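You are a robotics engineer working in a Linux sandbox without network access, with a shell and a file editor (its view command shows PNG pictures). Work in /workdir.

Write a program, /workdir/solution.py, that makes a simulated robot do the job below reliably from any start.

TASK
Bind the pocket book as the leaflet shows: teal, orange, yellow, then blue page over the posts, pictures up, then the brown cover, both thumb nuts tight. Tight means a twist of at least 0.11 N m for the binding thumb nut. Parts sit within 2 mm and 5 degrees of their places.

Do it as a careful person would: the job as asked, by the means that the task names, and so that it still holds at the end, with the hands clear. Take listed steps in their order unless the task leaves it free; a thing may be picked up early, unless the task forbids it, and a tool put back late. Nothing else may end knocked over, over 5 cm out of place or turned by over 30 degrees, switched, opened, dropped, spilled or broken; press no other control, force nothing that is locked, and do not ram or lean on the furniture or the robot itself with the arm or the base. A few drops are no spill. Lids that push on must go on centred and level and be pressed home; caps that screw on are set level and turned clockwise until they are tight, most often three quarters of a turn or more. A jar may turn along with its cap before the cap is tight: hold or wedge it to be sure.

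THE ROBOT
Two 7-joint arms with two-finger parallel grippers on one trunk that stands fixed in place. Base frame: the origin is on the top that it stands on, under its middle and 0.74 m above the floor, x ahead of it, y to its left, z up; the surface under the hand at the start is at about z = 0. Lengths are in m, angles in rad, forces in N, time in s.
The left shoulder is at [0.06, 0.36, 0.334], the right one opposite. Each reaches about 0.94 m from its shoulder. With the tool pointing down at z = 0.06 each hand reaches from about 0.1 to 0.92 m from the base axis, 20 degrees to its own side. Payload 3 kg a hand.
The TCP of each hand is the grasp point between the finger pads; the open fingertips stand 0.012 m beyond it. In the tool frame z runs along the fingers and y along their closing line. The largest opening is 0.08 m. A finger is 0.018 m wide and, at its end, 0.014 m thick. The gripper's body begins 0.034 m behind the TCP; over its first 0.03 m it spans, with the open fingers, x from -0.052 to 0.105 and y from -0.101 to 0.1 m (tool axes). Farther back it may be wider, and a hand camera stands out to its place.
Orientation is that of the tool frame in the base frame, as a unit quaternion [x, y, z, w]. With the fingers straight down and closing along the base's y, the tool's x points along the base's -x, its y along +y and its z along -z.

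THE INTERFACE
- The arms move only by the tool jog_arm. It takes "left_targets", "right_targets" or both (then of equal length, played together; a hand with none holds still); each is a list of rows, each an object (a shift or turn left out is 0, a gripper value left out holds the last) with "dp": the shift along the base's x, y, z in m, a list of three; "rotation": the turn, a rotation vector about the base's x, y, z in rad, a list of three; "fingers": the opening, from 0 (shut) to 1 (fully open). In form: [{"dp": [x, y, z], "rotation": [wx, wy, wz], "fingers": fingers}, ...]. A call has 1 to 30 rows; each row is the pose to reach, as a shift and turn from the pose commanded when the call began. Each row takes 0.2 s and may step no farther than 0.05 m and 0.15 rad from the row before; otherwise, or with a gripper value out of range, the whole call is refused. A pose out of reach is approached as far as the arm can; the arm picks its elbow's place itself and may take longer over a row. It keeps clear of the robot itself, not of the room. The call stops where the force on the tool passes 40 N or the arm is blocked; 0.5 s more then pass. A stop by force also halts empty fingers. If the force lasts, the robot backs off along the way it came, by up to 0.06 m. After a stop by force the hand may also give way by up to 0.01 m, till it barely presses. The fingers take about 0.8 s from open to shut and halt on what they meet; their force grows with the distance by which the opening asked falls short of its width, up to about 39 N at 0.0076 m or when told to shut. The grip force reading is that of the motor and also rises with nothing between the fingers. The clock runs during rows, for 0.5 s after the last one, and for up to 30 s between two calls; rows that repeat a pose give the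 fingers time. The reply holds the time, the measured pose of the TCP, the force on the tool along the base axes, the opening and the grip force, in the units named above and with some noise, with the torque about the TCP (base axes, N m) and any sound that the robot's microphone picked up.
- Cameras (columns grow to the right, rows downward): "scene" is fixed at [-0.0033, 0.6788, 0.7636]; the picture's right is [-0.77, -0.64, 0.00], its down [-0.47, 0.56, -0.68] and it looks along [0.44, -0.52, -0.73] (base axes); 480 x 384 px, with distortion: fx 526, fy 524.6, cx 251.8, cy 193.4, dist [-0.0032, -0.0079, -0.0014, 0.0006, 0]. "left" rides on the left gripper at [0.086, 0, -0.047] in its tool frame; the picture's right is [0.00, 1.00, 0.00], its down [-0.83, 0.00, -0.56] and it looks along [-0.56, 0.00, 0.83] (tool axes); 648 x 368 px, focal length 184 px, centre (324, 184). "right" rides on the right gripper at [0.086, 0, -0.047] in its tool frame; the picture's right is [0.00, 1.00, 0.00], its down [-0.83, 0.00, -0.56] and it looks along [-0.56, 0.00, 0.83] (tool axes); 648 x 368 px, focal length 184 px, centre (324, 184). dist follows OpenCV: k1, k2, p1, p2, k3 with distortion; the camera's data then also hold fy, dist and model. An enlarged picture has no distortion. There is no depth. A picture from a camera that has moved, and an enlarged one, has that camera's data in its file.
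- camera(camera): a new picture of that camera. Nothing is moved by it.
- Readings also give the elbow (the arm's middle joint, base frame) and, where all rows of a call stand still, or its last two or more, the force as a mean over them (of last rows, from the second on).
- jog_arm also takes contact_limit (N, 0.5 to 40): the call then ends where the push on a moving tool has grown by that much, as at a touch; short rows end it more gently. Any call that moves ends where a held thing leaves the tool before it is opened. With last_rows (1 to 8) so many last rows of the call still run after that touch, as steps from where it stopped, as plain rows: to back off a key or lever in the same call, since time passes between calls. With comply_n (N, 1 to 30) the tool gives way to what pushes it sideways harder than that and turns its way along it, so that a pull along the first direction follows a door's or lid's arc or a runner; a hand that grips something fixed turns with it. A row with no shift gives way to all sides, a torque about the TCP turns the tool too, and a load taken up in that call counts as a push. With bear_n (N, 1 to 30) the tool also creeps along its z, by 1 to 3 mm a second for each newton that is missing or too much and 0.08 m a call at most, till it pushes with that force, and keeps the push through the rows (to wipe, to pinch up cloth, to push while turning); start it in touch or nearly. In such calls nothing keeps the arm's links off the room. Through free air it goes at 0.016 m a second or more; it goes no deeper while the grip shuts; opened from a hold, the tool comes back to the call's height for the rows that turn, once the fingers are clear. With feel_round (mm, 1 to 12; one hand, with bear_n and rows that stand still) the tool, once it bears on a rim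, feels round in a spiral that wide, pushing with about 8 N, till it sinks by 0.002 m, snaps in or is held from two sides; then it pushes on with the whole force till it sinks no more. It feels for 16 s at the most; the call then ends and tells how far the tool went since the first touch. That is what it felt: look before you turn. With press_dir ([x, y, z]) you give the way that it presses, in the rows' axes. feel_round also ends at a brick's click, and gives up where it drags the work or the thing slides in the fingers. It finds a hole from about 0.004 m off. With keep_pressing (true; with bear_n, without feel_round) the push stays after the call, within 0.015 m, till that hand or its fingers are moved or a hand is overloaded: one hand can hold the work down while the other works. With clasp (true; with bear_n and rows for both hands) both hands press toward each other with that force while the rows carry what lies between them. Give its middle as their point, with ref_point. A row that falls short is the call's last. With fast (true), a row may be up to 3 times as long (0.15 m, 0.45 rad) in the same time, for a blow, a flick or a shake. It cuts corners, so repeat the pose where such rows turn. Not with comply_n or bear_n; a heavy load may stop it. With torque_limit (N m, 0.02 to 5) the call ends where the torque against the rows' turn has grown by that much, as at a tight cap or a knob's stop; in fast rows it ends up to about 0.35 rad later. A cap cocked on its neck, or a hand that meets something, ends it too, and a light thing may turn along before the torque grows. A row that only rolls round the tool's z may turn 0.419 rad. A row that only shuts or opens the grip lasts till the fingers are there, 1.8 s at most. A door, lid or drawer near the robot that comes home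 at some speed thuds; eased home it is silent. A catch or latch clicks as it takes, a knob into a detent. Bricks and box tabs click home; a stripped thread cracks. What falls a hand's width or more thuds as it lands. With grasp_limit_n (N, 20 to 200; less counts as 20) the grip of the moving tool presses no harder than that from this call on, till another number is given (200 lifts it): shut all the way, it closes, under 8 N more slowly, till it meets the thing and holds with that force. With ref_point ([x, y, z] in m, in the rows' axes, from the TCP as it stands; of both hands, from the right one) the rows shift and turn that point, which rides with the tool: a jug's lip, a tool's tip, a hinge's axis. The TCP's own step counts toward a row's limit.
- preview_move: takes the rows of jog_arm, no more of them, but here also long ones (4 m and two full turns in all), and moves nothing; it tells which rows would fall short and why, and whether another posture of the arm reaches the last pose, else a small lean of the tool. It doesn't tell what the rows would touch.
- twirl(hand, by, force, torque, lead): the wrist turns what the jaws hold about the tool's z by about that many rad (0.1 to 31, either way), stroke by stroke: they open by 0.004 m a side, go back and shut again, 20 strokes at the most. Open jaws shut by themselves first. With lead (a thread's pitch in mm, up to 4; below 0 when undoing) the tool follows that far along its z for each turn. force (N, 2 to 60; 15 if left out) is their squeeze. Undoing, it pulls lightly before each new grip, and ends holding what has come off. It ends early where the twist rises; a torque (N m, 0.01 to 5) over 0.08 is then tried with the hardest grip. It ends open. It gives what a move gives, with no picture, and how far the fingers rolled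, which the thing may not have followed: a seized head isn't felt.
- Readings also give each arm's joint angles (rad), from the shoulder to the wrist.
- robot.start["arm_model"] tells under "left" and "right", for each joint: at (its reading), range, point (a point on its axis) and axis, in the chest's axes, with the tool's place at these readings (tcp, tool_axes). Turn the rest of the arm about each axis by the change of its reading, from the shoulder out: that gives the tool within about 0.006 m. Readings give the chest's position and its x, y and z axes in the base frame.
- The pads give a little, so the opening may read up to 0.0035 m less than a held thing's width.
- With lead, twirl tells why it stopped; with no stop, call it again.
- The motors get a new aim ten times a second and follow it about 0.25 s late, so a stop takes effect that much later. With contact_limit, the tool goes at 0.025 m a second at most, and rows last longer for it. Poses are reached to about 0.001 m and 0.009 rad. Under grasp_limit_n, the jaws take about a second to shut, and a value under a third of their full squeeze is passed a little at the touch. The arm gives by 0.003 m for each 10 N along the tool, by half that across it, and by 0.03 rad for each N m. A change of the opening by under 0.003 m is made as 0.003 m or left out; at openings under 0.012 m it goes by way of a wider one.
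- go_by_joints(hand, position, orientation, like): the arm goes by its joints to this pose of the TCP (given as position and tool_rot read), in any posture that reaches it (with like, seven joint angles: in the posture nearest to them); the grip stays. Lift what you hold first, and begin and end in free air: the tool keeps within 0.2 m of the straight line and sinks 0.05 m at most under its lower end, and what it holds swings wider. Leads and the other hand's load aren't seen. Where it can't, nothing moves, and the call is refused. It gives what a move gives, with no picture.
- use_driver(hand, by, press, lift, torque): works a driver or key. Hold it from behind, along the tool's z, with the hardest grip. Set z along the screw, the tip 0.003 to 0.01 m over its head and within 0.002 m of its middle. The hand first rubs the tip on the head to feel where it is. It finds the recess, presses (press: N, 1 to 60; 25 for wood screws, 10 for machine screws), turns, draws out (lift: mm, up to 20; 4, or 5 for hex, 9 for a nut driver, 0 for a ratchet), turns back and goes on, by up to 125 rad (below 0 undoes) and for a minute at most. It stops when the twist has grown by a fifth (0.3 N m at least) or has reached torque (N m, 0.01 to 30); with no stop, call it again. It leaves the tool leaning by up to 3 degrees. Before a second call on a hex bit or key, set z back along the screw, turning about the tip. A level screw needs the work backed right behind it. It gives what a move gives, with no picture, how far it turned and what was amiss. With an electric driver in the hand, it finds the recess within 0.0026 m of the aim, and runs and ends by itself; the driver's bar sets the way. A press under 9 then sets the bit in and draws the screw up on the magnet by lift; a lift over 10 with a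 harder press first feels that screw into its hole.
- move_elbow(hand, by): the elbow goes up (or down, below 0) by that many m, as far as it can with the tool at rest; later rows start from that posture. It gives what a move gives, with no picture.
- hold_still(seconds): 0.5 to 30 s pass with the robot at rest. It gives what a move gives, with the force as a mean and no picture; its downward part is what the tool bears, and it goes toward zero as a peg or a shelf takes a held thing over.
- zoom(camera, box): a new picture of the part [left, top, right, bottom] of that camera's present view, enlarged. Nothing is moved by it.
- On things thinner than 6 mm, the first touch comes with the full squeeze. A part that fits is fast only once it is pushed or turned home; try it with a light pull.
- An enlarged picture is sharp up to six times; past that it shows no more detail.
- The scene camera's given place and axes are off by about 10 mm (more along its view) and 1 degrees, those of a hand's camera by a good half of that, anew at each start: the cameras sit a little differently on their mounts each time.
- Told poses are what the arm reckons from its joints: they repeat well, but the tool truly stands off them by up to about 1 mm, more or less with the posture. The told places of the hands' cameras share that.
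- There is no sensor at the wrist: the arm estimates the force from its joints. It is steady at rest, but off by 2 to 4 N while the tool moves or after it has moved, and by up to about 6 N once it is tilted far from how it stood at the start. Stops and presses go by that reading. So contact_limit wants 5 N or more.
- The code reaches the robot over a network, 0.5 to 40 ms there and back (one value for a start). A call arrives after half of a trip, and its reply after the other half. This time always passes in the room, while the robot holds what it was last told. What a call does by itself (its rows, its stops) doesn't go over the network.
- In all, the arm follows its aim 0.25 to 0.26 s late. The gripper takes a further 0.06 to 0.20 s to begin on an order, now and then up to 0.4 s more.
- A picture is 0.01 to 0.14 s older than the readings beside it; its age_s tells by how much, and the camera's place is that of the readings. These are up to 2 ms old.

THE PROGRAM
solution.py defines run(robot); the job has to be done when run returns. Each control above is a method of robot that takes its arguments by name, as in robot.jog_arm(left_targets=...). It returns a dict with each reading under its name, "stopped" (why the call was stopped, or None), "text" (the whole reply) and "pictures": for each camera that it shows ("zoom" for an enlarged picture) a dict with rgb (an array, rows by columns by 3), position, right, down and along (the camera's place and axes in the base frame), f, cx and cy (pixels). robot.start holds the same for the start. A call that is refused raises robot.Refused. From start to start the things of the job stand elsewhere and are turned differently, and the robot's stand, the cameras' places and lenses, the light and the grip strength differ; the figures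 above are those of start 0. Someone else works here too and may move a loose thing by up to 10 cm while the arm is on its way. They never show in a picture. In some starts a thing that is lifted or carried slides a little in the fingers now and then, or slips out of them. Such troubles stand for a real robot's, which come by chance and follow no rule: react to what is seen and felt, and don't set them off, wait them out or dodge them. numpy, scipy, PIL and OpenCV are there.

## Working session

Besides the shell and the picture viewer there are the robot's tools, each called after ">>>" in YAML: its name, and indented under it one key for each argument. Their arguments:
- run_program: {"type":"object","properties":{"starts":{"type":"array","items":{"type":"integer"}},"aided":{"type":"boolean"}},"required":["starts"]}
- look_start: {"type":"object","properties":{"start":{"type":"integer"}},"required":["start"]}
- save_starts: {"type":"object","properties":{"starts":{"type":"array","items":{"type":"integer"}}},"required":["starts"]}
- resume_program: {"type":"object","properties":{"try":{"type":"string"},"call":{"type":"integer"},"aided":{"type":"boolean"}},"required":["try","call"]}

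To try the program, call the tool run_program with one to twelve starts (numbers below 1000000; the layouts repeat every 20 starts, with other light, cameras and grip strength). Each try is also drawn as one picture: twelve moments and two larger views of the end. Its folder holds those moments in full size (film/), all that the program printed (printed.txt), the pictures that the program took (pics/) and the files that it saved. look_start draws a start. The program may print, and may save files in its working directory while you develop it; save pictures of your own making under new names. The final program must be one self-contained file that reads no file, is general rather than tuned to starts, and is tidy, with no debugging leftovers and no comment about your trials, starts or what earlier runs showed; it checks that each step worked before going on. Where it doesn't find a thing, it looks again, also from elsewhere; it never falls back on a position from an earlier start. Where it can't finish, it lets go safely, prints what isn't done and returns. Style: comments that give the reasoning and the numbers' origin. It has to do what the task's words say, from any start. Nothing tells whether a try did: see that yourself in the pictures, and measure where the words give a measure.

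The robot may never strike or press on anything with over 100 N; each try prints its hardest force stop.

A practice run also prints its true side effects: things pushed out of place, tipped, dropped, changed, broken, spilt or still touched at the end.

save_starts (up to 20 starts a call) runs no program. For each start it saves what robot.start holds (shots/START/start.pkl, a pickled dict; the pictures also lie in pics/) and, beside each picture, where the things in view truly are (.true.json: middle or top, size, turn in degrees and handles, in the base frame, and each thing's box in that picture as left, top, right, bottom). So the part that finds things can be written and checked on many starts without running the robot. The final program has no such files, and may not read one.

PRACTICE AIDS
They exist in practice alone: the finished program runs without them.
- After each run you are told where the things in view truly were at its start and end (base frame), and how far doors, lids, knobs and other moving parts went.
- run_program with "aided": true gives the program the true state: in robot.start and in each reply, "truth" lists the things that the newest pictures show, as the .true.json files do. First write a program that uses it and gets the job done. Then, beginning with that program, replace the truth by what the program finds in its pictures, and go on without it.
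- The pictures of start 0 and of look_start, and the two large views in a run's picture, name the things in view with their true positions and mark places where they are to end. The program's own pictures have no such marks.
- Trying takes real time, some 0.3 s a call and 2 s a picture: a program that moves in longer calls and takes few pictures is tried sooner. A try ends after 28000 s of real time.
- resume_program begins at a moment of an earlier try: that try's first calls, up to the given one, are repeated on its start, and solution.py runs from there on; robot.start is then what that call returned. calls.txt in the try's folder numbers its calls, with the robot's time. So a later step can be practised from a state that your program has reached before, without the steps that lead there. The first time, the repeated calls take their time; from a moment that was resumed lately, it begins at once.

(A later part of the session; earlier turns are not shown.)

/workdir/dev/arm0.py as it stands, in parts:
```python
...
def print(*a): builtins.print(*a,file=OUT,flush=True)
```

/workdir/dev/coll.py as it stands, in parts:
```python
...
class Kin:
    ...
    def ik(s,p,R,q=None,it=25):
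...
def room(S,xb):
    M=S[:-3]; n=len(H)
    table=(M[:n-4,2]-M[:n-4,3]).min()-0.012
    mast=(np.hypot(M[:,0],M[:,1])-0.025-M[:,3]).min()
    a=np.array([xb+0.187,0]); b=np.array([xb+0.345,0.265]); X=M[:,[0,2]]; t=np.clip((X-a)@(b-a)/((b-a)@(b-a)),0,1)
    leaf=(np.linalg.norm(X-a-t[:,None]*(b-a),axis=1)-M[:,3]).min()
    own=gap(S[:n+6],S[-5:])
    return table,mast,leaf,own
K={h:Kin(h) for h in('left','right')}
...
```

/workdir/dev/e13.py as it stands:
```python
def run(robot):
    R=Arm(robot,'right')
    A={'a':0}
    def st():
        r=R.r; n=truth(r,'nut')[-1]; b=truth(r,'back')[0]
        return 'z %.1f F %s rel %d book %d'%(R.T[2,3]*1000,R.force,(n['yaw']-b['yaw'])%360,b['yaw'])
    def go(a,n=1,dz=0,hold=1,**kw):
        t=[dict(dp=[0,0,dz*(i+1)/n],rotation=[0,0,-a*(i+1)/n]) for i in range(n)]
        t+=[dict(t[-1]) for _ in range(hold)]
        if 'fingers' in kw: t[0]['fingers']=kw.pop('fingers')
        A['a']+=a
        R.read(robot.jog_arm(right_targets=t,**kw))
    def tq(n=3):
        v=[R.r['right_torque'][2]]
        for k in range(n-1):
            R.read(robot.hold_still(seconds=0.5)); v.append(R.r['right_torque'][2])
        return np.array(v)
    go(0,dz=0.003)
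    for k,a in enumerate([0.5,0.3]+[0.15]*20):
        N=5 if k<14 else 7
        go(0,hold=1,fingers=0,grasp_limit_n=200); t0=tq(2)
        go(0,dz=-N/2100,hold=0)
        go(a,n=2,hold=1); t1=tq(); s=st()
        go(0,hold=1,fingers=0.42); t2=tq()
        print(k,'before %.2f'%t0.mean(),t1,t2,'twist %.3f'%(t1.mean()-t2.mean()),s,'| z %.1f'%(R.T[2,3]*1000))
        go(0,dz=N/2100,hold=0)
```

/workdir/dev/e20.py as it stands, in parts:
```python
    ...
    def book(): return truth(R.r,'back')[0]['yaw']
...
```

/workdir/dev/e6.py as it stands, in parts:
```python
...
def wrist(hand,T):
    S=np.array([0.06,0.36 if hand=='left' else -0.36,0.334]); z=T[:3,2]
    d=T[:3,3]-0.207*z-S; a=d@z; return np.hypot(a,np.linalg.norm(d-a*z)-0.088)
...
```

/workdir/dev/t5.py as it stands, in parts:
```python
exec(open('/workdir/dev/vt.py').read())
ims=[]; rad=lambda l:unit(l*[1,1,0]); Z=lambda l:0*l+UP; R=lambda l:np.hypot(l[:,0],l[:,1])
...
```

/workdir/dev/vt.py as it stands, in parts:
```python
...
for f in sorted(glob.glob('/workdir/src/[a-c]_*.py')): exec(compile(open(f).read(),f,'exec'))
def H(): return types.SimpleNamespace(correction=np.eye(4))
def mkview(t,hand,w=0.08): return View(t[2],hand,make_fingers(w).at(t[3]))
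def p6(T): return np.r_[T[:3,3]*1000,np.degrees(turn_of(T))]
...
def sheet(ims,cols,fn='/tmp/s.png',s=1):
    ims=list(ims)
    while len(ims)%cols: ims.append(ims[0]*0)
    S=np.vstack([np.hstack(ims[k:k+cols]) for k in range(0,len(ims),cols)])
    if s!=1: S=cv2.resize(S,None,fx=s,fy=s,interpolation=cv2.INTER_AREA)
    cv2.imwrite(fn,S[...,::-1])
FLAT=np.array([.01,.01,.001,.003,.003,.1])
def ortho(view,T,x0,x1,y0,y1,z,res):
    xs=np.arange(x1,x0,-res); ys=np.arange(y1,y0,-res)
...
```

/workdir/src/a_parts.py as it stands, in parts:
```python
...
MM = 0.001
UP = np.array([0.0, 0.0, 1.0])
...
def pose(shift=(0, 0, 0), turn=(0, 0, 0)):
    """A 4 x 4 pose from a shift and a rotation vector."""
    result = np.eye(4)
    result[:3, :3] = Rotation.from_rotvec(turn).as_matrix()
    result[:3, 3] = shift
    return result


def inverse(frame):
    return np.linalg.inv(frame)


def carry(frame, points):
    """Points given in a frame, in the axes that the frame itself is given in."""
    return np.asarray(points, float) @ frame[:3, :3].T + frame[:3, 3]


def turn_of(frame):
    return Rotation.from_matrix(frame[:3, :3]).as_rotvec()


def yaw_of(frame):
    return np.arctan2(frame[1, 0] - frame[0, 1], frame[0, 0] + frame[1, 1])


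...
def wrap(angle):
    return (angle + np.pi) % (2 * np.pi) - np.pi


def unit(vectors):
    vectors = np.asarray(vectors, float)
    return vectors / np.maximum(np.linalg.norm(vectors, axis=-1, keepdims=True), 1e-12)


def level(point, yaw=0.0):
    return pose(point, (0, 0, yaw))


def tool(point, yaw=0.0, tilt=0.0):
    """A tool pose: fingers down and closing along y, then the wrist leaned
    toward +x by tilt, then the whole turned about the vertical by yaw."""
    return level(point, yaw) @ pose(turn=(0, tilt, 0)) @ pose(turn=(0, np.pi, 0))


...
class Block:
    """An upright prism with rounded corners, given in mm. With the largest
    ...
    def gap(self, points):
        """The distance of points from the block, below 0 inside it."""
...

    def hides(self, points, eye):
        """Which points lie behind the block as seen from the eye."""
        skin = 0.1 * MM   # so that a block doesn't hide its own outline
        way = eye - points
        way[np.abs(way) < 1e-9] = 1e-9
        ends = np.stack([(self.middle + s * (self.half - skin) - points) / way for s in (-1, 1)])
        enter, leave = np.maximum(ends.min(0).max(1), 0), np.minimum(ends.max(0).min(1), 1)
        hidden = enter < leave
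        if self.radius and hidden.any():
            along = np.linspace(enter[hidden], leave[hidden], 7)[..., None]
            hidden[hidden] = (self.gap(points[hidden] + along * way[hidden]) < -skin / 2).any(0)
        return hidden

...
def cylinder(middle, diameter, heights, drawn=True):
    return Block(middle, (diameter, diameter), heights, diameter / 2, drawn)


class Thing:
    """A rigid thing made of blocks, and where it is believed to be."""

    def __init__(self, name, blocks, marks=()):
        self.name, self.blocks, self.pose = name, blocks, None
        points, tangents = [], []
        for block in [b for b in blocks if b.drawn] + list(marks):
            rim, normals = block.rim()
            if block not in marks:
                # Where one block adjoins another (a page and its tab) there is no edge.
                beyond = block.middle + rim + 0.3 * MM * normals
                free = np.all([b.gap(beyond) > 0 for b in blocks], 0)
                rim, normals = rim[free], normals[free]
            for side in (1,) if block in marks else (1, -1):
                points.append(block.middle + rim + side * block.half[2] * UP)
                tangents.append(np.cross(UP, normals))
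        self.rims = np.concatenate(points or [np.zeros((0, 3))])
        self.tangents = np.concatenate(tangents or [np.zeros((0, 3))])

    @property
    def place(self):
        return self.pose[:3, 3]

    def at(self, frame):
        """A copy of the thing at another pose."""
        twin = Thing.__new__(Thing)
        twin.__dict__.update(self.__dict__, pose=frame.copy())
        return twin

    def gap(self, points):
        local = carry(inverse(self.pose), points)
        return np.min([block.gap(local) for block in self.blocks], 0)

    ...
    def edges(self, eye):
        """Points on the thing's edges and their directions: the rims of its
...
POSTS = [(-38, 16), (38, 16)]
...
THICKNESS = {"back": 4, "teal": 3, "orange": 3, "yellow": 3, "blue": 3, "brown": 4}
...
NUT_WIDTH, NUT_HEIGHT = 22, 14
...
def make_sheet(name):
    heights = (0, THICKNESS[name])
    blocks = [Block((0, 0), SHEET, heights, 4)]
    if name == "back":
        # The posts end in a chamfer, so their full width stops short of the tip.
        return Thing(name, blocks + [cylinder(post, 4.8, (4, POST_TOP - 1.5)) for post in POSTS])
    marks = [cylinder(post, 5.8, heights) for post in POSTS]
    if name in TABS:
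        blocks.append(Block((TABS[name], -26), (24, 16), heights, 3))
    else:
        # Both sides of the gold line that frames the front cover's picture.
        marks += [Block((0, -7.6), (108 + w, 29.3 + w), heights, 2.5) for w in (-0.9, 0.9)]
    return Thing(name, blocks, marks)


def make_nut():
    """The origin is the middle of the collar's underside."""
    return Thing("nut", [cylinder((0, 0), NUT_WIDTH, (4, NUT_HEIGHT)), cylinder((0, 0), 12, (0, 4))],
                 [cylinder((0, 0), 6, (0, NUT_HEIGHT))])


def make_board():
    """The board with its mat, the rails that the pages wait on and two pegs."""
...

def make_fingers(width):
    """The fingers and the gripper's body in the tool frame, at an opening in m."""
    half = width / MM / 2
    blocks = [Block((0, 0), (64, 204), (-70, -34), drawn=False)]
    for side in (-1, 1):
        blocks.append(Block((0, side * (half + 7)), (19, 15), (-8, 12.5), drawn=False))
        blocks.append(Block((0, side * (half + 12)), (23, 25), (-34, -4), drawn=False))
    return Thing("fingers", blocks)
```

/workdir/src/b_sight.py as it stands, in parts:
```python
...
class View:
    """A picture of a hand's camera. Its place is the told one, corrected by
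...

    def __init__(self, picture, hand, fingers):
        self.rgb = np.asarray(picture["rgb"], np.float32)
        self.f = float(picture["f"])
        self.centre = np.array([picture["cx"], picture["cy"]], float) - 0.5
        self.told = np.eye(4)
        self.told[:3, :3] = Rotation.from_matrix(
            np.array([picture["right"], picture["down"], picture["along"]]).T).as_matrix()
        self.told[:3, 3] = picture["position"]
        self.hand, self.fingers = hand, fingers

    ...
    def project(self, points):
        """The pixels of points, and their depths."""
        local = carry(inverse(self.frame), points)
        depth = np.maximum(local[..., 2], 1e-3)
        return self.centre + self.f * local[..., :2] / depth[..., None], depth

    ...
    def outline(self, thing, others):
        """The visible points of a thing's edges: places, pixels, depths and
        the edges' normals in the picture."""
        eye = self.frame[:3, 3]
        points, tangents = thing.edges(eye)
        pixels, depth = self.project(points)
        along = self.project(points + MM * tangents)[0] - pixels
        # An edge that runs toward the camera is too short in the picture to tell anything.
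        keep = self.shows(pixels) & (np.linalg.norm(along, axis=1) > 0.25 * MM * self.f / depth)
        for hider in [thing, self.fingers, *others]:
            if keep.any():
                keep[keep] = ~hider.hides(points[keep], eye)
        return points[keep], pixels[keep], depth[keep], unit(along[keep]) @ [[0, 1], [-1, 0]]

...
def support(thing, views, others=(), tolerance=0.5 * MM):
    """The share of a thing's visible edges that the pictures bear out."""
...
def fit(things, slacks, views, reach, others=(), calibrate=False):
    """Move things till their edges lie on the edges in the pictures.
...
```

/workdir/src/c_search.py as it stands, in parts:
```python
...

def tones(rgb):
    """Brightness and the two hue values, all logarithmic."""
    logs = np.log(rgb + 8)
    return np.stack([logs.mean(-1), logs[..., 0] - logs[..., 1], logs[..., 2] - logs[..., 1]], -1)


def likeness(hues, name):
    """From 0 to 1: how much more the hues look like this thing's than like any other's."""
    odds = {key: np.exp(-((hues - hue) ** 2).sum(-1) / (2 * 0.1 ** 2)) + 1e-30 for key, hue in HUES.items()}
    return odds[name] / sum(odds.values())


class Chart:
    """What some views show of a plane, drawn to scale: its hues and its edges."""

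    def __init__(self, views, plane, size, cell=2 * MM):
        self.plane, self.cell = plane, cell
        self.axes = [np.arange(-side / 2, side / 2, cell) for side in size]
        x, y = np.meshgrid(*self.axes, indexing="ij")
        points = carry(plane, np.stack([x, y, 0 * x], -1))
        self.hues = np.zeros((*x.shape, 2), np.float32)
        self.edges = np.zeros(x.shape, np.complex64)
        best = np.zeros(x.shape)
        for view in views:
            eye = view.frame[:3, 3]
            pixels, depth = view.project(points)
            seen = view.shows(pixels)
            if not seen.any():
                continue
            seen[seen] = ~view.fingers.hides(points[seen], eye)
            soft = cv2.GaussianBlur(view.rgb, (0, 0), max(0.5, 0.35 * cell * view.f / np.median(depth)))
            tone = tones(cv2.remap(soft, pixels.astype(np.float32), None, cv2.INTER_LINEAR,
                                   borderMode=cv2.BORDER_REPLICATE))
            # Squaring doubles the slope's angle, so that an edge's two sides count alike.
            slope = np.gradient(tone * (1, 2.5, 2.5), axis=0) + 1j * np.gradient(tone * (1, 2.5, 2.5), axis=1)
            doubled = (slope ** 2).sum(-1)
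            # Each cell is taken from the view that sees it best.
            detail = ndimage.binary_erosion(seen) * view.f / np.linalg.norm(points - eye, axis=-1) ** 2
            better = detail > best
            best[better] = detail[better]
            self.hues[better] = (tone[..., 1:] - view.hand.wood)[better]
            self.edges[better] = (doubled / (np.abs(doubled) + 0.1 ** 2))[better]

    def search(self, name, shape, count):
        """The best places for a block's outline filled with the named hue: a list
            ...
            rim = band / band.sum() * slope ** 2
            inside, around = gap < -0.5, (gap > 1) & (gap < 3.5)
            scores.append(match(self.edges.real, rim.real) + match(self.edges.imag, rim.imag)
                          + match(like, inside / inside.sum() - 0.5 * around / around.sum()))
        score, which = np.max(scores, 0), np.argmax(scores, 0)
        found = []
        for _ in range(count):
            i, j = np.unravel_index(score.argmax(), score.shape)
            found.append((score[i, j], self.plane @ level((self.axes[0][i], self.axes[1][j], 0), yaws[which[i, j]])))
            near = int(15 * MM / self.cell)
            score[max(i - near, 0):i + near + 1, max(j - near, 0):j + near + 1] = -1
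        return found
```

```bash
cd /workdir; python3 - <<'E'
s=open('src/a_parts.py').read()
a=s.index('class Thing:'); b=s.index('    @property\n    def place')
s=s[:a]+'''class Thing:
    """A rigid thing made of blocks, and where it is believed to be. Marks are
    flat outlines on its faces, such as the rims of holes."""

    def __init__(self, name, blocks, marks=()):
        self.name, self.blocks, self.pose = name, blocks, None
        points, tangents, drawn = [], [], []
        for block in [*blocks, *marks]:
            rim, normals = block.rim()
            if block in blocks:
                # Where one block adjoins another (a page and its tab) there is no edge.
                beyond = block.middle + rim + 0.3 * MM * normals
                free = np.all([b.gap(beyond) > 0 for b in blocks], 0)
                rim, normals = rim[free], normals[free]
            for height in {block.half[2], -block.half[2]}:
                points.append(block.middle + rim + height * UP)
                tangents.append(np.cross(UP, normals))
                drawn += [block.drawn] * len(rim)
        self.hull = np.concatenate(points)
        self.rims, self.tangents = self.hull[drawn], np.concatenate(tangents)[drawn]

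'''+s[b:]
s=s.replace('''    def at(self, frame):''','''    @property
    def points(self):
        return carry(self.pose, self.hull)

    def at(self, frame):''')
s=s.replace('''    def hides(self, points, eye):
        back =''','''    def distance(self, other):
        """How near two things come to each other; below 0 where they overlap."""
        mine, theirs = self.points, other.points
        apart = max((mine.min(0) - theirs.max(0)).max(), (theirs.min(0) - mine.max(0)).max())
        return apart if apart > 0.04 else min(self.gap(theirs).min(), other.gap(mine).min())

    def hides(self, points, eye):
        back =''')
s=s.replace("marks = [cylinder(post, 5.8, heights) for post in POSTS]","marks = [cylinder(post, 5.8, (z, z)) for post in POSTS for z in heights]")
s=s.replace("29.3 + w), heights, 2.5)","29.3 + w), (4, 4), 2.5)")
s=s.replace("[cylinder((0, 0), 6, (0, NUT_HEIGHT))])","[cylinder((0, 0), 6, (NUT_HEIGHT, NUT_HEIGHT)), cylinder((0, 0), 8, (0, 0))])")
a=s.index('def make_fingers')
s=s[:a]+'''def make_leaflet():
    """The origin is the middle of its foot; x runs up its face, which leans back by 30 degrees."""
    return Thing("leaflet", [Block((155, 0), (310, 420), (-100, 0))])


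def make_fingers(opening):
    """The two fingers in the tool frame, at an opening in m."""
    half = opening / MM / 2
    return Thing("fingers", [Block((0, side * (half + thick / 2)), (wide, thick), reach)
                             for side in (-1, 1)
                             for wide, thick, reach in [(18, 14, (-4, 12)), (22, 25, (-34, -4))]])


def make_palm():
    """The rest of the hand in the tool frame: body, the box on its back, camera and wrist."""
    return Thing("palm", [Block((0, 0), (60, 204), (-100, -34), 15),
                          Block((-26, 0), (52, 34), (-95, -40)),
                          Block((91, 0), (28, 28), (-68, -38)),
                          Block((55, 0), (60, 20), (-95, -60)),
                          cylinder((0, 0), 150, (-280, -100))])
'''
s=s.replace('''def level(point, yaw=0.0):''','''def raised(frame, height):
    return pose(height * UP) @ frame


def level(point, yaw=0.0):''')
open('src/a_parts.py','w').write(s)

s=open('src/b_sight.py').read()
s=s.replace('''    def __init__(self, picture, hand, fingers):''','''    def __init__(self, picture, hand, hiders=()):''').replace("self.hand, self.fingers = hand, fingers","self.hand, self.hiders = hand, hiders").replace("[thing, self.fingers, *others]","[thing, *self.hiders, *others]")
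open('src/b_sight.py','w').write(s)

s=open('src/c_search.py').read()
s=s.replace("            seen[seen] = ~view.fingers.hides(points[seen], eye)\n","            for hider in view.hiders:\n                seen[seen] = ~hider.hides(points[seen], eye)\n")
a=s.index('HUES = '); b=s.index('def tones')
s=s[:a]+'''# Yellow has a second entry for where it is so bright that it washes out.
HUES = [("table", 0, 0), ("plywood", -0.09, 0.03), ("back", -0.12, 0.12), ("board", -0.18, 0.29),
        ("teal", -0.45, 0.28), ("orange", 0.23, -0.30), ("yellow", -0.15, -0.28), ("yellow", -0.25, -0.07),
        ("blue", -0.48, 0.68), ("brown", 0.04, 0.18), ("nut", 0.04, -0.55)]


'''+s[b:]
a=s.index('def likeness'); b=s.index('class Chart')
s=s[:a]+'''def likeness(hues, name):
    """From 0 to 1: how much more the hues look like this thing's than like any other's."""
    odds = [np.exp(-((hues - hue) ** 2).sum(-1) / (2 * 0.1 ** 2)) + 1e-30 for _, *hue in HUES]
    return sum(odd for odd, entry in zip(odds, HUES) if entry[0] == name) / sum(odds)


'''+s[b:]
s=s.replace('''        self.hues = np.zeros((*x.shape, 2), np.float32)
''','''        self.points = points
        self.hues = np.zeros((*x.shape, 2), np.float32)
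        self.light = np.zeros(x.shape, np.float32)
''').replace('''            self.edges[better] =''','''            self.light[better] = (tone[..., 0] - np.median(tone[..., 0][seen]))[better]
            self.edges[better] =''').replace("its hues and its edges","its hues, brightness and edges")
s=s.replace("self.plane @ level((self.axes[0][i], self.axes[1][j], 0), yaws[which[i, j]])))","pose(self.points[i, j], turn_of(self.plane)) @ level((0, 0, 0), yaws[which[i, j]])))")
s=s.replace("        self.axes = [np.arange(-side / 2, side / 2, cell) for side in size]\n        x, y = np.meshgrid(*self.axes, indexing=\"ij\")","        x, y = np.meshgrid(*[np.arange(-side / 2, side / 2, cell) for side in size], indexing=\"ij\")")
s+='''

# How far a fit may move a thing from its guess: x, y, z in m, then the turns in rad.
FLAT = np.array([0.01, 0.01, 0.001, 0.005, 0.005, 0.1])
LOOSE = np.array([0.01, 0.01, 0.01, 0.3, 0.3, 0.2])


def best_fit(thing, guesses, slack, views, reach, others):
    """Fit a thing from each guess, leave it at the best result and give that one's support."""
    results = []
    for guess in guesses:
        twin = thing.at(guess)
        fit([twin], [slack], views, reach, others)
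        results.append((support(twin, views, others), twin.pose))
    score, thing.pose = max(results, key=lambda result: result[0])
    return score


def sheet_guesses(top, name, leaning):
    """Ways for a flat part to lie with the middle of its top face at a pose."""
    leans = [(0, 0, 0)] + leaning * [(0.35, 0, 0), (-0.35, 0, 0), (0, 0.2, 0), (0, -0.2, 0), (np.pi, 0, 0)]
    middle = pose((0, 0, -THICKNESS[name] * MM / 2))
    return [top @ middle @ level((0, 0, 0), yaw) @ pose(turn=lean) @ middle
            for yaw in (0, np.pi) for lean in leans]


def nut_guesses(middle):
    """Ways for a nut to lie round a point: upright, leaning, on its side or upside down."""
    return [level(middle, 2 * np.pi * k / count) @ pose(turn=(0, lean, 0)) @ pose((0, 0, -8 * MM))
            for lean, count in [(0, 1), (np.pi / 4, 8), (np.pi / 2, 8), (np.pi, 1)] for k in range(count)]


def find_leaflet(chart, wood, beyond):
    """The leaflet is the large white patch past x = beyond. Of the straight lines
    that touch the patch from the robot's side, its foot is the one nearest its middle."""
    white = (np.linalg.norm(chart.hues + wood, axis=-1) < 0.22) & (chart.light > 0)
    white = ndimage.binary_opening(white & (chart.points[..., 0] > beyond), iterations=2)
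    labels, count = ndimage.label(white)
    large = [k for k in range(1, count + 1) if (labels == k).sum() * chart.cell ** 2 > 0.05 ** 2]
    if not large:
        return None
    points = chart.points[np.isin(labels, large)]
    spans = {yaw: carry(level((0, 0, 0), -yaw), points) for yaw in np.radians(np.arange(-40, 41))}
    yaw = min(spans, key=lambda yaw: spans[yaw][:, 0].mean() - spans[yaw][:, 0].min())
    front = spans[yaw][:, 0].min()
    foot = spans[yaw][spans[yaw][:, 0] < front + 0.02, 1]
    return make_leaflet().at(level((0, 0, 0), yaw) @ pose((front, (foot.min() + foot.max()) / 2, 0),
                                                          (0, -np.pi / 3, 0)))
'''
open('src/c_search.py','w').write(s)
s=open('dev/vt.py').read()
s=s.replace("make_fingers(w).at(t[3]))","[make_fingers(w).at(t[3]),PALM.at(t[3])])").replace("def H():","PALM=Thing('p',make_palm().blocks[:1])\ndef H():").replace("FLAT=np.array([.01,.01,.001,.003,.003,.1])\n","")
open('dev/vt.py','w').write(s)
E
cat > src/d_hand.py <<'E'


# ---------------------------------------------------------------- the hands

class Setback(Exception):
    """A step didn't work; the hand withdraws, looks again and tries anew."""


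class Hand:
    """One arm with its gripper and camera."""

    FULL_OPENING = 0.08

    def __init__(self, robot, side):
        self.robot, self.side = robot, side
        self.sense = 1 if side == "right" else -1   # the left arm's joints are mirrored
        self.read(robot.start)
        self.aim, self.landings = self.pose.copy(), 0
        self.lens = View(robot.start["pictures"][side], self)
        self.mount = inverse(self.pose) @ self.lens.told
        self.correction = np.eye(4)
        self.wood = None
        self.palm = make_palm()
        self.model = {key: np.array(value, float) for key, value in robot.start["arm_model"][side].items()}
        self.chest = np.array(robot.start["chest position"])
        self.shoulder = self.chest + self.model["point"][0]

    def read(self, reply):
        side = self.side
        self.pose = pose(reply[f"{side}_position"], Rotation.from_quat(reply[f"{side}_tool_rot"]).as_rotvec())
        self.opening = reply[f"{side}_gripper_width"]
        self.force = np.array(reply.get(f"{side}_mean force", reply[f"{side}_contact_force"]))
        self.stopped = reply.get("stopped")

    def bearing(self, point):
        """The direction from the shoulder to a point."""
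        return np.arctan2(*(point - self.shoulder)[1::-1])

    def heading(self, frame):
        """A tool pose's yaw, counted so that the wrist needn't pass its stop
        between any two. The middle of its range lies 0.8 rad off the bearing."""
        middle = self.bearing(frame[:3, 3]) + 0.8 * self.sense
        return middle + wrap(yaw_of(frame @ tool((0, 0, 0))) - middle)

    def reaches(self, goal):
        """Whether the arm gets to a pose with its elbow up and its joints well
        inside their ranges. In other postures the elbow swings out into the room."""
        model, bearing = self.model, self.bearing(goal[:3, 3])
        angles = np.array([self.sense * bearing, 0.3, 0, 2.4, 0, 0.8, self.sense * (bearing - self.heading(goal))])
        for _ in range(25):
            frame, points, axes = pose(self.chest), [], []
            for point, axis, angle in zip(model["point"], unit(model["axis"]), angles - model["at"]):
                points.append(carry(frame, point))
                axes.append(frame[:3, :3] @ axis)
                joint = pose(point, angle * axis)
                joint[:3, 3] -= joint[:3, :3] @ point
                frame = frame @ joint
            tip = carry(frame, model["tcp"])
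            turn = turn_of(goal[:3, :3] @ model["tool_axes"] @ frame[:3, :3].T)
            error = np.array([*(goal[:3, 3] - tip), *(0.3 * turn), -0.3 * angles[2]])
            if np.abs(error).max() < MM:
                margins = np.minimum(angles - model["range"][:, 0], model["range"][:, 1] - angles)
                return (margins > (0.2, 0.2, 0.2, 0.06, 1.7, 0.55, 0.4)).all()
            slopes = np.vstack([np.cross(axes, tip - np.array(points)).T, 0.3 * np.transpose(axes), 0.3 * np.eye(7)[2]])
            step = slopes.T @ np.linalg.solve(slopes @ slopes.T + 1e-4 * np.eye(7), error)
            angles += step / max(1, 2 * np.abs(step).max())
        return False

    def way(self, start, goal, step):
        """The rows from one pose to another."""
        shift, yaw = goal[:3, 3] - start[:3, 3], self.heading(goal) - self.heading(start)
        if np.linalg.norm(start[:3, 2] + UP) + np.linalg.norm(goal[:3, 2] + UP) < 0.03 and abs(yaw) > 0.15:
            # A pure roll about the tool's own z may go at 0.419 rad a row.
            count = int(np.ceil(max(np.linalg.norm(shift) / step, abs(yaw) / 0.41)))
            turns = [start @ level((0, 0, 0), -yaw * k / count) for k in range(1, count + 1)]
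        else:
            rest = turn_of(inverse(start) @ level((0, 0, 0), -yaw) @ goal)
            angle = np.linalg.norm(rest + yaw * start[2, :3])
            angle = max(angle, np.linalg.norm(rest + yaw * goal[2, :3]))
            count = int(np.ceil(max(np.linalg.norm(shift) / step, angle / 0.135, 1)))
            turns = [level((0, 0, 0), yaw * k / count) @ start @ pose(turn=rest * k / count)
                     for k in range(1, count + 1)]
        for k, row in enumerate(turns, 1):
            row[:3, 3] = start[:3, 3] + shift * k / count
        return turns

    def move(self, *goals, step=0.04, opening=None, pressing=False, **limits):
        """Go through poses in straight lines. False if the robot stopped short.

        Rows count from the pose last commanded, which the robot doesn't tell and
        changes at a stop. So that pose is learned again from where the next moves
        land, unless they are pressing and so land short on purpose."""
        rows = [self.aim]
        for goal in goals:
            rows += self.way(rows[-1], goal, step)
            rows.append(rows[-1])   # the arm lags, and would cut the corner
        for first in range(1, len(rows), 30):
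            targets = [{"dp": (row[:3, 3] - self.aim[:3, 3]).tolist(),
                        "rotation": turn_of(row @ inverse(self.aim)).tolist()} for row in rows[first:first + 30]]
            if opening is not None:
                targets[0]["fingers"] = opening / self.FULL_OPENING
            self.read(self.robot.jog_arm(**{f"{self.side}_targets": targets}, **limits))
            if self.stopped:
                self.aim, self.landings = self.pose.copy(), 0
                return False
            self.aim = rows[first:first + 30][-1]
        miss = inverse(self.aim) @ self.pose
        if not pressing and np.linalg.norm(miss[:3, 3]) < 10 * MM:
            self.landings = min(self.landings + 1, 6)
            self.aim = self.aim @ pose(miss[:3, 3] / self.landings, turn_of(miss) / self.landings)
        return True

    def go(self, *goals, **options):
        """A move through free air, which has to arrive."""
        if not self.move(*goals, **options):
            raise Setback(f"the {self.side} hand was stopped: {self.stopped}")
        if np.linalg.norm((self.pose - goals[-1])[:3, 3]) > 10 * MM:
            raise Setback(f"the {self.side} hand fell short of its goal")

    def feel(self, goal, step=5 * MM, **options):
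        """A slow move that ends at a touch; True if there was none. The force
        reading is off by up to 4 N in motion, so a touch is 7 N."""
        return self.move(goal, step=step, contact_limit=7, **options)

    def set_fingers(self, opening, squeeze=200):
        row = {"fingers": opening / self.FULL_OPENING}
        self.read(self.robot.jog_arm(**{f"{self.side}_targets": [row]}, grasp_limit_n=squeeze))

    def camera_to(self, point, distance, yaw, tilt):
        """The tool pose that has a point in the middle of the camera's picture."""
        camera = tool((0, 0, 0), yaw, tilt) @ self.mount @ self.correction
        return tool(point - carry(camera, (0, 0, distance)), yaw, tilt)

    def picture(self, box):
        size = self.lens.rgb.shape[1::-1]
        box = [int(np.clip(value, 0, limit)) for value, limit in zip(box, size * 2)]
        reply = self.robot.zoom(camera=self.side, box=box)
        # The told tool pose is exact, but the fingers' outline is drawn a little generously.
        fingers = make_fingers(self.opening - MM)
        body = Thing("body", self.palm.blocks[:1])
        view = View(reply["pictures"]["zoom"], self, [fingers.at(self.pose), body.at(self.pose)])
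        dev_view(self, view, reply)  #DEV
        return view

    def look(self, *things, margin=8 * MM):
        """An enlarged picture of where some things are believed to be."""
        self.lens.told = self.pose @ self.mount
        pixels, depth = self.lens.project(np.concatenate([thing.points for thing in things]))
        border = (margin * self.lens.f / depth)[:, None]
        size = np.array(self.lens.rgb.shape[1::-1])
        # Past six times an enlargement shows no more, so no box is smaller than a sixth.
        low = np.clip((pixels - border).min(0), 0, size * 5 / 6)
        high = np.clip((pixels + border).max(0), size / 6, size)
        middle, half = (low + high) / 2, np.maximum((high - low) / 2, size / 12)
        return self.picture([*(middle - half), *(middle + half)])
E
cat > dev/t6.py <<'E'
exec(open('/workdir/dev/vt.py').read()); exec(open('/workdir/src/d_hand.py').read())
rb=types.SimpleNamespace(start=pickle.load(open('/workdir/shots/0/start.pkl','rb')))
L,R=Hand(rb,'left'),Hand(rb,'right')
t0=time.time()
print('odd',R.reaches(tool([.40,-.15,.32],1.3,-.7)),time.time()-t0)
for d in (.28,.3,.32,.34,.4,.7,.75,.8): print(d,[int(R.reaches(tool([.06+d*.8,-.36+d*.6,.02],.64,t))) for t in (-.8,-.6,-.4,-.2,0,.2,.4,.6,.8)],'side',[int(R.reaches(tool([.06+d*.8,-.36+d*.6,.02],.64+1.57,t))) for t in (.2,.4,.6,.8)])
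for p in ((.27,.225),(.27,.295),(.27,.36),(.27,.495),(.32,.36),(.27,-.16)): print(p,[int(L.reaches(tool([*p,.03],0,t))) for t in (0,.2,.3,.4,.5,.6,.7,.8)],[int(L.reaches(tool([*p,.08],0,t))) for t in (0,.2,.3,.4,.5,.6,.7,.8)])
print([int(R.reaches(tool([.358,.241,.06],R.bearing(np.array([.358,.241,0]))+a,0))) for a in (-1.8,-1.6,-1.5,2.9,3.1,3.3)])
# row limits
rng=np.random.default_rng(0); m=0
for k in range(300):
    a,b=[tool([.3,0,.1]+rng.normal(0,.05,3),rng.uniform(-1,4),rng.uniform(-.4,.8))@pose(turn=(rng.uniform(-.3,.3),0,0)) for _ in (0,1)]
    W=[a]+R.way(a,b,.04); m=max(m,max(np.linalg.norm(turn_of(inverse(u)@v)) for u,v in zip(W,W[1:]))); assert np.allclose(W[-1],b)
print(m)
t0=time.time(); f=make_fingers(.05).at(tool([.3,.1,.03],0,.6)); print(time.time()-t0); B=make_board().at(level([.3,.1,0])); P=L.palm.at(f.pose); t0=time.time(); print(f.distance(B),P.distance(B),time.time()-t0,len(P.hull),len(B.hull),len(f.hull))
E
python3 dev/t6.py
```

```text
odd True 0.00376129150390625
0.28 [0, 0, 0, 0, 0, 1, 1, 1, 1] side [0, 0, 0, 0]
0.3 [0, 0, 0, 0, 0, 1, 1, 1, 1] side [0, 0, 0, 0]
0.32 [0, 0, 0, 0, 0, 1, 1, 1, 1] side [0, 0, 0, 0]
0.34 [0, 0, 0, 0, 1, 1, 1, 1, 1] side [0, 0, 0, 0]
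0.4 [0, 0, 0, 0, 1, 1, 1, 1, 1] side [1, 1, 1, 1]
0.7 [0, 0, 1, 1, 1, 1, 1, 0, 0] side [1, 1, 1, 1]
0.75 [0, 0, 1, 1, 1, 1, 0, 0, 0] side [1, 1, 1, 1]
0.8 [0, 1, 1, 1, 1, 0, 0, 0, 0] side [0, 0, 0, 0]
(0.27, 0.225) [0, 0, 1, 1, 1, 1, 1, 1] [0, 0, 0, 1, 1, 1, 1, 1]
(0.27, 0.295) [0, 0, 0, 1, 1, 1, 1, 1] [0, 0, 0, 0, 1, 1, 1, 1]
(0.27, 0.36) [0, 0, 0, 0, 1, 1, 1, 1] [0, 0, 0, 0, 1, 1, 1, 1]
(0.27, 0.495) [0, 0, 1, 1, 1, 1, 1, 1] [0, 0, 0, 1, 1, 1, 1, 1]
(0.32, 0.36) [0, 0, 1, 1, 1, 1, 1, 1] [0, 0, 1, 1, 1, 1, 1, 1]
(0.27, -0.16) [1, 1, 1, 1, 1, 1, 1, 1] [1, 1, 1, 1, 1, 1, 1, 1]
[0, 1, 1, 1, 1, 0]
0.1349370906366679
0.004043102264404297
-0.002985809639471459 0.01565201597984531 0.0076732635498046875 822 1740 312
```

```bash
cd /workdir; cut -c1-220 runs/016_start9/dbg.txt | tail -8; grep -n "0.40\|1.3" dev/e13.py dev/e14.py | cut -c1-250 | head -5; python3 - <<'E'
import sys; sys.path.insert(0,'/workdir/dev')
from coll import *
np.set_printoptions(precision=2,suppress=True)
k=K['right']
for p,y,t in (([.40,-.15,.32],1.3,-.7),([.358,.14,.06],1,0),([.36,-.38,.02],0,0.3),([.25,-.128,.02],0.8,.4),([.45,-.3,.45],0,0)):
    q,e=k.ik(np.array(p),tool(y,t)); print(q,e)
E
```

```text
right at [399.9  22.2 249.9] err [-0.1  0.2 -0.1] [-0.   -2.83 -1.41] F [-0.9 -3.6 -0.6] Tq [0.28, -0.16, -0.13] w 0.08 0.1 None t 36.4
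['hardest press of base, trunk or arm so far: 77 N', 'stops so far: 1'] [0.3996, 0.1397, 0.2504]
right at [400.1  29.3 250.3] err [0.1 0.3 0.3] [-0.   -2.83 -1.41] F [-0.1 -3.1 -0.6] Tq [0.43, -0.21, -0.32] w 0.08 0.0 None t 38.2
['hardest press of base, trunk or arm so far: 77 N', 'stops so far: 1'] [0.3997, 0.1397, 0.2504]
right at [399.8  35.8 250. ] err [-0.2 -0.2  0. ] [-0.   -2.83 -1.41] F [ 0.7 -3.5 -1.1] Tq [0.38, -0.03, -0.2] w 0.08 0.1 None t 39.2
['hardest press of base, trunk or arm so far: 77 N', 'stops so far: 1'] [0.3996, 0.1398, 0.2505]
right at [400.1  37.5 249.2] err [ 0.1 -5.5 -0.8] [ 1.41 -4.24  0.  ] F [ 1.8 -2.2 -0.2] Tq [0.24, 0.05, -0.16] w 0.08 0.1 stopped in row 2 (right hand): the force on the tool changed by as much as was asked (hand on the
['hardest press of base, trunk or arm so far: 77 N', 'stops so far: 1', "stopped in row 2 (right hand): the force on the tool changed by as much as was asked (hand on the other arm); the commanded pose now lies on the ro
dev/e14.py:8:        for A in (L,R): A.move(pose((0,0,0.40-A.cmd[2,3]))@A.cmd)
dev/e14.py:9:        L.move(tool([0.40,0.14,0.40]),tool([0.40,0.14,0.25]),show=True)
dev/e14.py:10:        R.move(tool([0.40,-0.25,0.40]),show=True)
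dev/e14.py:11:        R.move(tool([0.40,-0.12,0.30],np.pi/2,-0.9),show=True)
dev/e14.py:12:        R.snap('side'); R.look([0.40,0.14,0.33],0.13,'sidez')
[ 0.1  -0.13  0.    2.44 -2.17 -0.81  1.25] 2.3356970613788396e-05
[ 1.03  0.54 -0.    2.09  0.    0.51  0.03] 8.434542168039849e-05
[-0.07  0.26 -0.    2.79 -0.05  0.39 -0.02] 4.02279948620098e-06
[0.88 0.28 0.   2.73 0.06 0.53 0.02] 8.436426917709113e-07
[ 0.15 -0.52  0.    2.28  0.    1.38  0.15] 6.588102816451613e-05
```

```bash
cd /workdir; sed 's/return (margins/print(angles); return (margins/' src/d_hand.py > /tmp/d.py; python3 - <<'E'
exec(open('/workdir/dev/vt.py').read()); exec(open('/tmp/d.py').read())
rb=types.SimpleNamespace(start=pickle.load(open('/workdir/shots/0/start.pkl','rb')))
L,R=Hand(rb,'left'),Hand(rb,'right')
R.reaches(tool([.40,-.15,.32],1.3,-.7))
for p in ((.27,.225),(.27,.125),(.27,.025),(.27,-.16),(.27,.495)): L.reaches(tool([*p,.03],0,.6))
L.reaches(tool([.445,.1,.32],0,.6)); L.reaches(tool([.36,.48,.3],0,.6))
E
```

```text
[ 0.44 -0.62  0.    2.83  0.93  0.65 -1.54]
[ 0.47  0.24 -0.    2.78  0.4   0.71  0.08]
[ 0.71  0.32 -0.    2.62  0.56  0.77  0.19]
[ 0.87  0.42 -0.    2.41  0.63  0.83  0.32]
[ 1.06  0.7  -0.    1.88  0.63  0.99  0.59]
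[-0.46  0.24  0.    2.78 -0.4   0.71 -0.08]
[0.48 0.09 0.   1.96 0.26 1.63 0.42]
[-0.28 -0.27  0.    2.43 -0.16  1.57 -0.23]
```

```bash
cd /workdir; python3 - <<'E'
s=open('src/d_hand.py').read()
s=s.replace("(0.2, 0.2, 0.2, 0.06, 1.7, 0.55, 0.4)","(0.2, 0.2, 0.2, 0.06, 2.0, 0.55, 0.4)")
a=s.index("        if np.linalg.norm(start[:3, 2] + UP)"); b=s.index("            turns = [start @ level")
s=s[:a]+'''        count = int(np.ceil(abs(yaw) / 0.41))
        upright = np.linalg.norm(start[:3, 2] + UP) + np.linalg.norm(goal[:3, 2] + UP) < 0.03
        if upright and abs(yaw) > 0.15 and np.linalg.norm(shift) < count * MM:
            # A roll about the tool's own z may go at 0.419 rad a row, other turns at 0.15.
'''+s[b:]
s=s.replace("        self.wood = None\n","        self.wood = None\n        self.load = None   # the thing in the grip and its pose in the tool frame\n        self.surveys = 0\n")
s=s.replace("            if self.stopped:\n","            dev_move(self, rows[first:first + 30][-1])  #DEV\n            if self.stopped:\n")
open('src/d_hand.py','w').write(s)
E
cat > src/e_bench.py <<'E'


# ---------------------------------------------------------------- the bench

# A thing counts as seen where this share of its edges is borne out. Right fits
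# reach 0.6 to 0.9; outlines laid anywhere else stay under about 0.4.
SEEN = 0.5

# Where the cameras survey the bench from, in turn, and where an idle hand waits:
# all above the leaflet's top, and the waiting places beyond the other hand's work.
STATIONS = {"left": [(0.40, 0.10), (0.37, 0.20), (0.38, 0.02)],
            "right": [(0.38, -0.12), (0.36, 0.02), (0.40, -0.25)]}
STATION_HEIGHT = 0.41
RESTS = {"left": tool((0.36, 0.50, 0.33), 0, 0.6), "right": tool((0.45, -0.30, 0.45))}
# Leaned by this much, a hand's camera looks straight down.
CAMERA_DOWN = 0.6


class Bench:
    """What is known of the things on the bench, and the ways to look at them
    and to move among them."""

    def __init__(self, robot):
        self.left, self.right = Hand(robot, "left"), Hand(robot, "right")
        self.board, self.leaflet = make_board(), None
        self.sheets = {name: make_sheet(name) for name in ["back", *ORDER]}
        self.back = self.sheets["back"]
        self.bound = ["back"]   # the book's layers, from below
        self.nuts = []          # those that lie about
        self.on_post = {}       # and those on the posts

    def things(self, *but):
        every = [self.board, *self.sheets.values(), *self.nuts, *self.on_post.values()]
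        return [thing for thing in every if thing.pose is not None and thing not in but]

    def seat(self, name):
        """A layer's pose in the finished book."""
        below = ["back", *ORDER][:["back", *ORDER].index(name)]
        return self.back.pose @ pose((0, 0, sum(THICKNESS[other] for other in below) * MM))

    @property
    def top(self):
        return self.sheets[self.bound[-1]]

    # ------------------------------------------------------------ moving

    def is_clear(self, hand, goal, opening, but=(), finger_room=MM):
        """Whether a hand at a pose keeps off the table, the things and the other hand."""
        fingers, palm = make_fingers(opening).at(goal), hand.palm.at(goal)
        return (all(part.points[:, 2].min() > room and all(part.distance(t) > room for t in self.things(*but))
                    for part, room in [(fingers, finger_room), (palm, 3 * MM)])
                and self.is_roomy(hand, goal))

    def is_roomy(self, hand, goal):
        """Whether it keeps well off the large obstacles, whose places are only roughly known."""
        other = self.right if hand is self.left else self.left
        large = [other.palm.at(other.pose), make_fingers(other.opening).at(other.pose), self.leaflet]
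        parts = [hand.palm.at(goal), make_fingers(hand.opening).at(goal)]
        return all(part.distance(thing) > 15 * MM for part in parts for thing in large if thing)

    def travel(self, hand, goal, **options):
        """Go to a pose, high enough to pass over the book's posts and nuts."""
        floor = max([thing.points[:, 2].max() for thing in self.things(hand.load and hand.load[0])], default=0)

        def over(frame):
            parts = [make_fingers(hand.opening).at(frame), hand.palm.at(frame)]
            parts += [hand.load[0].at(frame @ hand.load[1])] if hand.load else []
            return raised(frame, max(0, floor + 8 * MM - min(part.points[:, 2].min() for part in parts)))

        start, end = over(hand.aim), over(goal)
        # Where the straight way passes too near the leaflet, the hand does its
        # turning nearer the robot, or higher up.
        detours = [[]] + [[pose(np.array(shift) + (start + end)[:3, 3] / 2 - frame[:3, 3]) @ frame
                           for frame in (start, end)]
                          for shift in [(-0.05, 0, 0), (-0.1, 0, 0.05), (-0.05, 0, 0.2)]]
        for detour in detours:
            stops = [start, *detour, end]
            rows = [row for a, b in zip(stops, stops[1:]) for row in hand.way(a, b, 0.04)]
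            if all(self.is_roomy(hand, row) for row in rows[:-1]):
                break
        else:
            raise Setback(f"no clear way for the {hand.side} hand")
        stops = stops[np.allclose(start, hand.aim):] + [goal][np.allclose(end, goal):]
        hand.go(*stops, **options)

    def rest(self, hand):
        self.travel(hand, RESTS[hand.side])

    def viewpoints(self, hand, point, distance, tilts=(0, 0.3, CAMERA_DOWN)):
        """Poses from which a hand's camera can look at a point, the nearest first."""
        poses = [hand.camera_to(point, distance, yaw, tilt)
                 for yaw in np.radians(np.arange(0, 360, 30)) for tilt in tilts]
        poses.sort(key=lambda goal: len(hand.way(hand.aim, goal, 1)))
        return (goal for goal in poses
                if hand.reaches(goal) and self.is_clear(hand, goal, hand.FULL_OPENING, finger_room=15 * MM))

    def look_round(self, hand, point, distance, things, count, margin):
        """Close views of a point from directions at least 25 degrees apart."""
        views = []
        while len(views) < count:
            goal = next((goal for back in (0, 0.05, 0.1) for goal in self.viewpoints(hand, point, distance + back)
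                         if all((goal @ hand.mount)[:3, 2] @ view.told[:3, 2] < 0.9 for view in views)), None)
            if goal is None:
                break
            self.travel(hand, goal, opening=hand.FULL_OPENING)
            views.append(hand.look(*things, margin=margin))
        if not views:
            raise Setback(f"the {hand.side} hand can't get a close look at the {things[0].name}")
        return views

    # ------------------------------------------------------------ finding

    def overview(self, hand):
        """The bench from above: a whole picture and two enlarged halves."""
        x, y = STATIONS[hand.side][hand.surveys % len(STATIONS[hand.side])]
        hand.surveys += 1
        self.travel(hand, hand.camera_to((x, y, 0), STATION_HEIGHT, 0, CAMERA_DOWN), opening=hand.FULL_OPENING)
        size = hand.lens.rgb.shape[1::-1] * 2
        views = [hand.picture(np.multiply(box, size))
                 for box in [(0, 0, 1, 1), (0.02, 0.12, 0.6, 0.7), (0.4, 0.12, 0.98, 0.7)]]
        if hand.wood is None:
            # Most of such a picture is the bare table.
            hand.wood = np.median([np.median(tones(view.rgb)[..., 1:], (0, 1)) for view in views[1:]], 0)
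        return views

    def spot_sheet(self, sheet, chart, views):
        """Find a flat part in an overview; its pose is None if it isn't there."""
        places = chart.search(sheet.name, sheet.blocks[0], 2)
        guesses = [guess for score, place in places if score > max(0.45, places[0][0] - 0.15)
                   for guess in sheet_guesses(place, sheet.name, False)]
        sheet.pose = None
        if guesses:
            best_fit(sheet, guesses, FLAT * (1, 1, 4, 1, 1, 1), views, 4 * MM, self.things(sheet, self.board))
        dev_note("spot", sheet, [round(float(p[0]), 2) for p in places])  #DEV

    def spot_nuts(self, views):
        """Find the loose nuts in an overview. The orange and yellow pages have much the
        same hue as brass, so places on a page count for less."""
        chart = Chart(views, level((0.35, -0.05, 15 * MM)), (0.7, 1.1), 1.5 * MM)
        nut, found = make_nut(), []
        brassy = [self.sheets[name] for name in ("orange", "yellow", "brown")] + [*self.on_post.values()]
        for score, place in chart.search("nut", nut.blocks[0], 80):
            pixels = [view.project(place[:3, 3])[0] for view in views]
            covered = any(thing.pose is not None and min(np.linalg.norm(view.project(thing.points)[0] - pixel, axis=1).min()
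                          for view, pixel in zip(views[:1], pixels)) < 0 for thing in brassy)
            found.append((score, place))
        return found
E
echo
```

```text
(no output)
```

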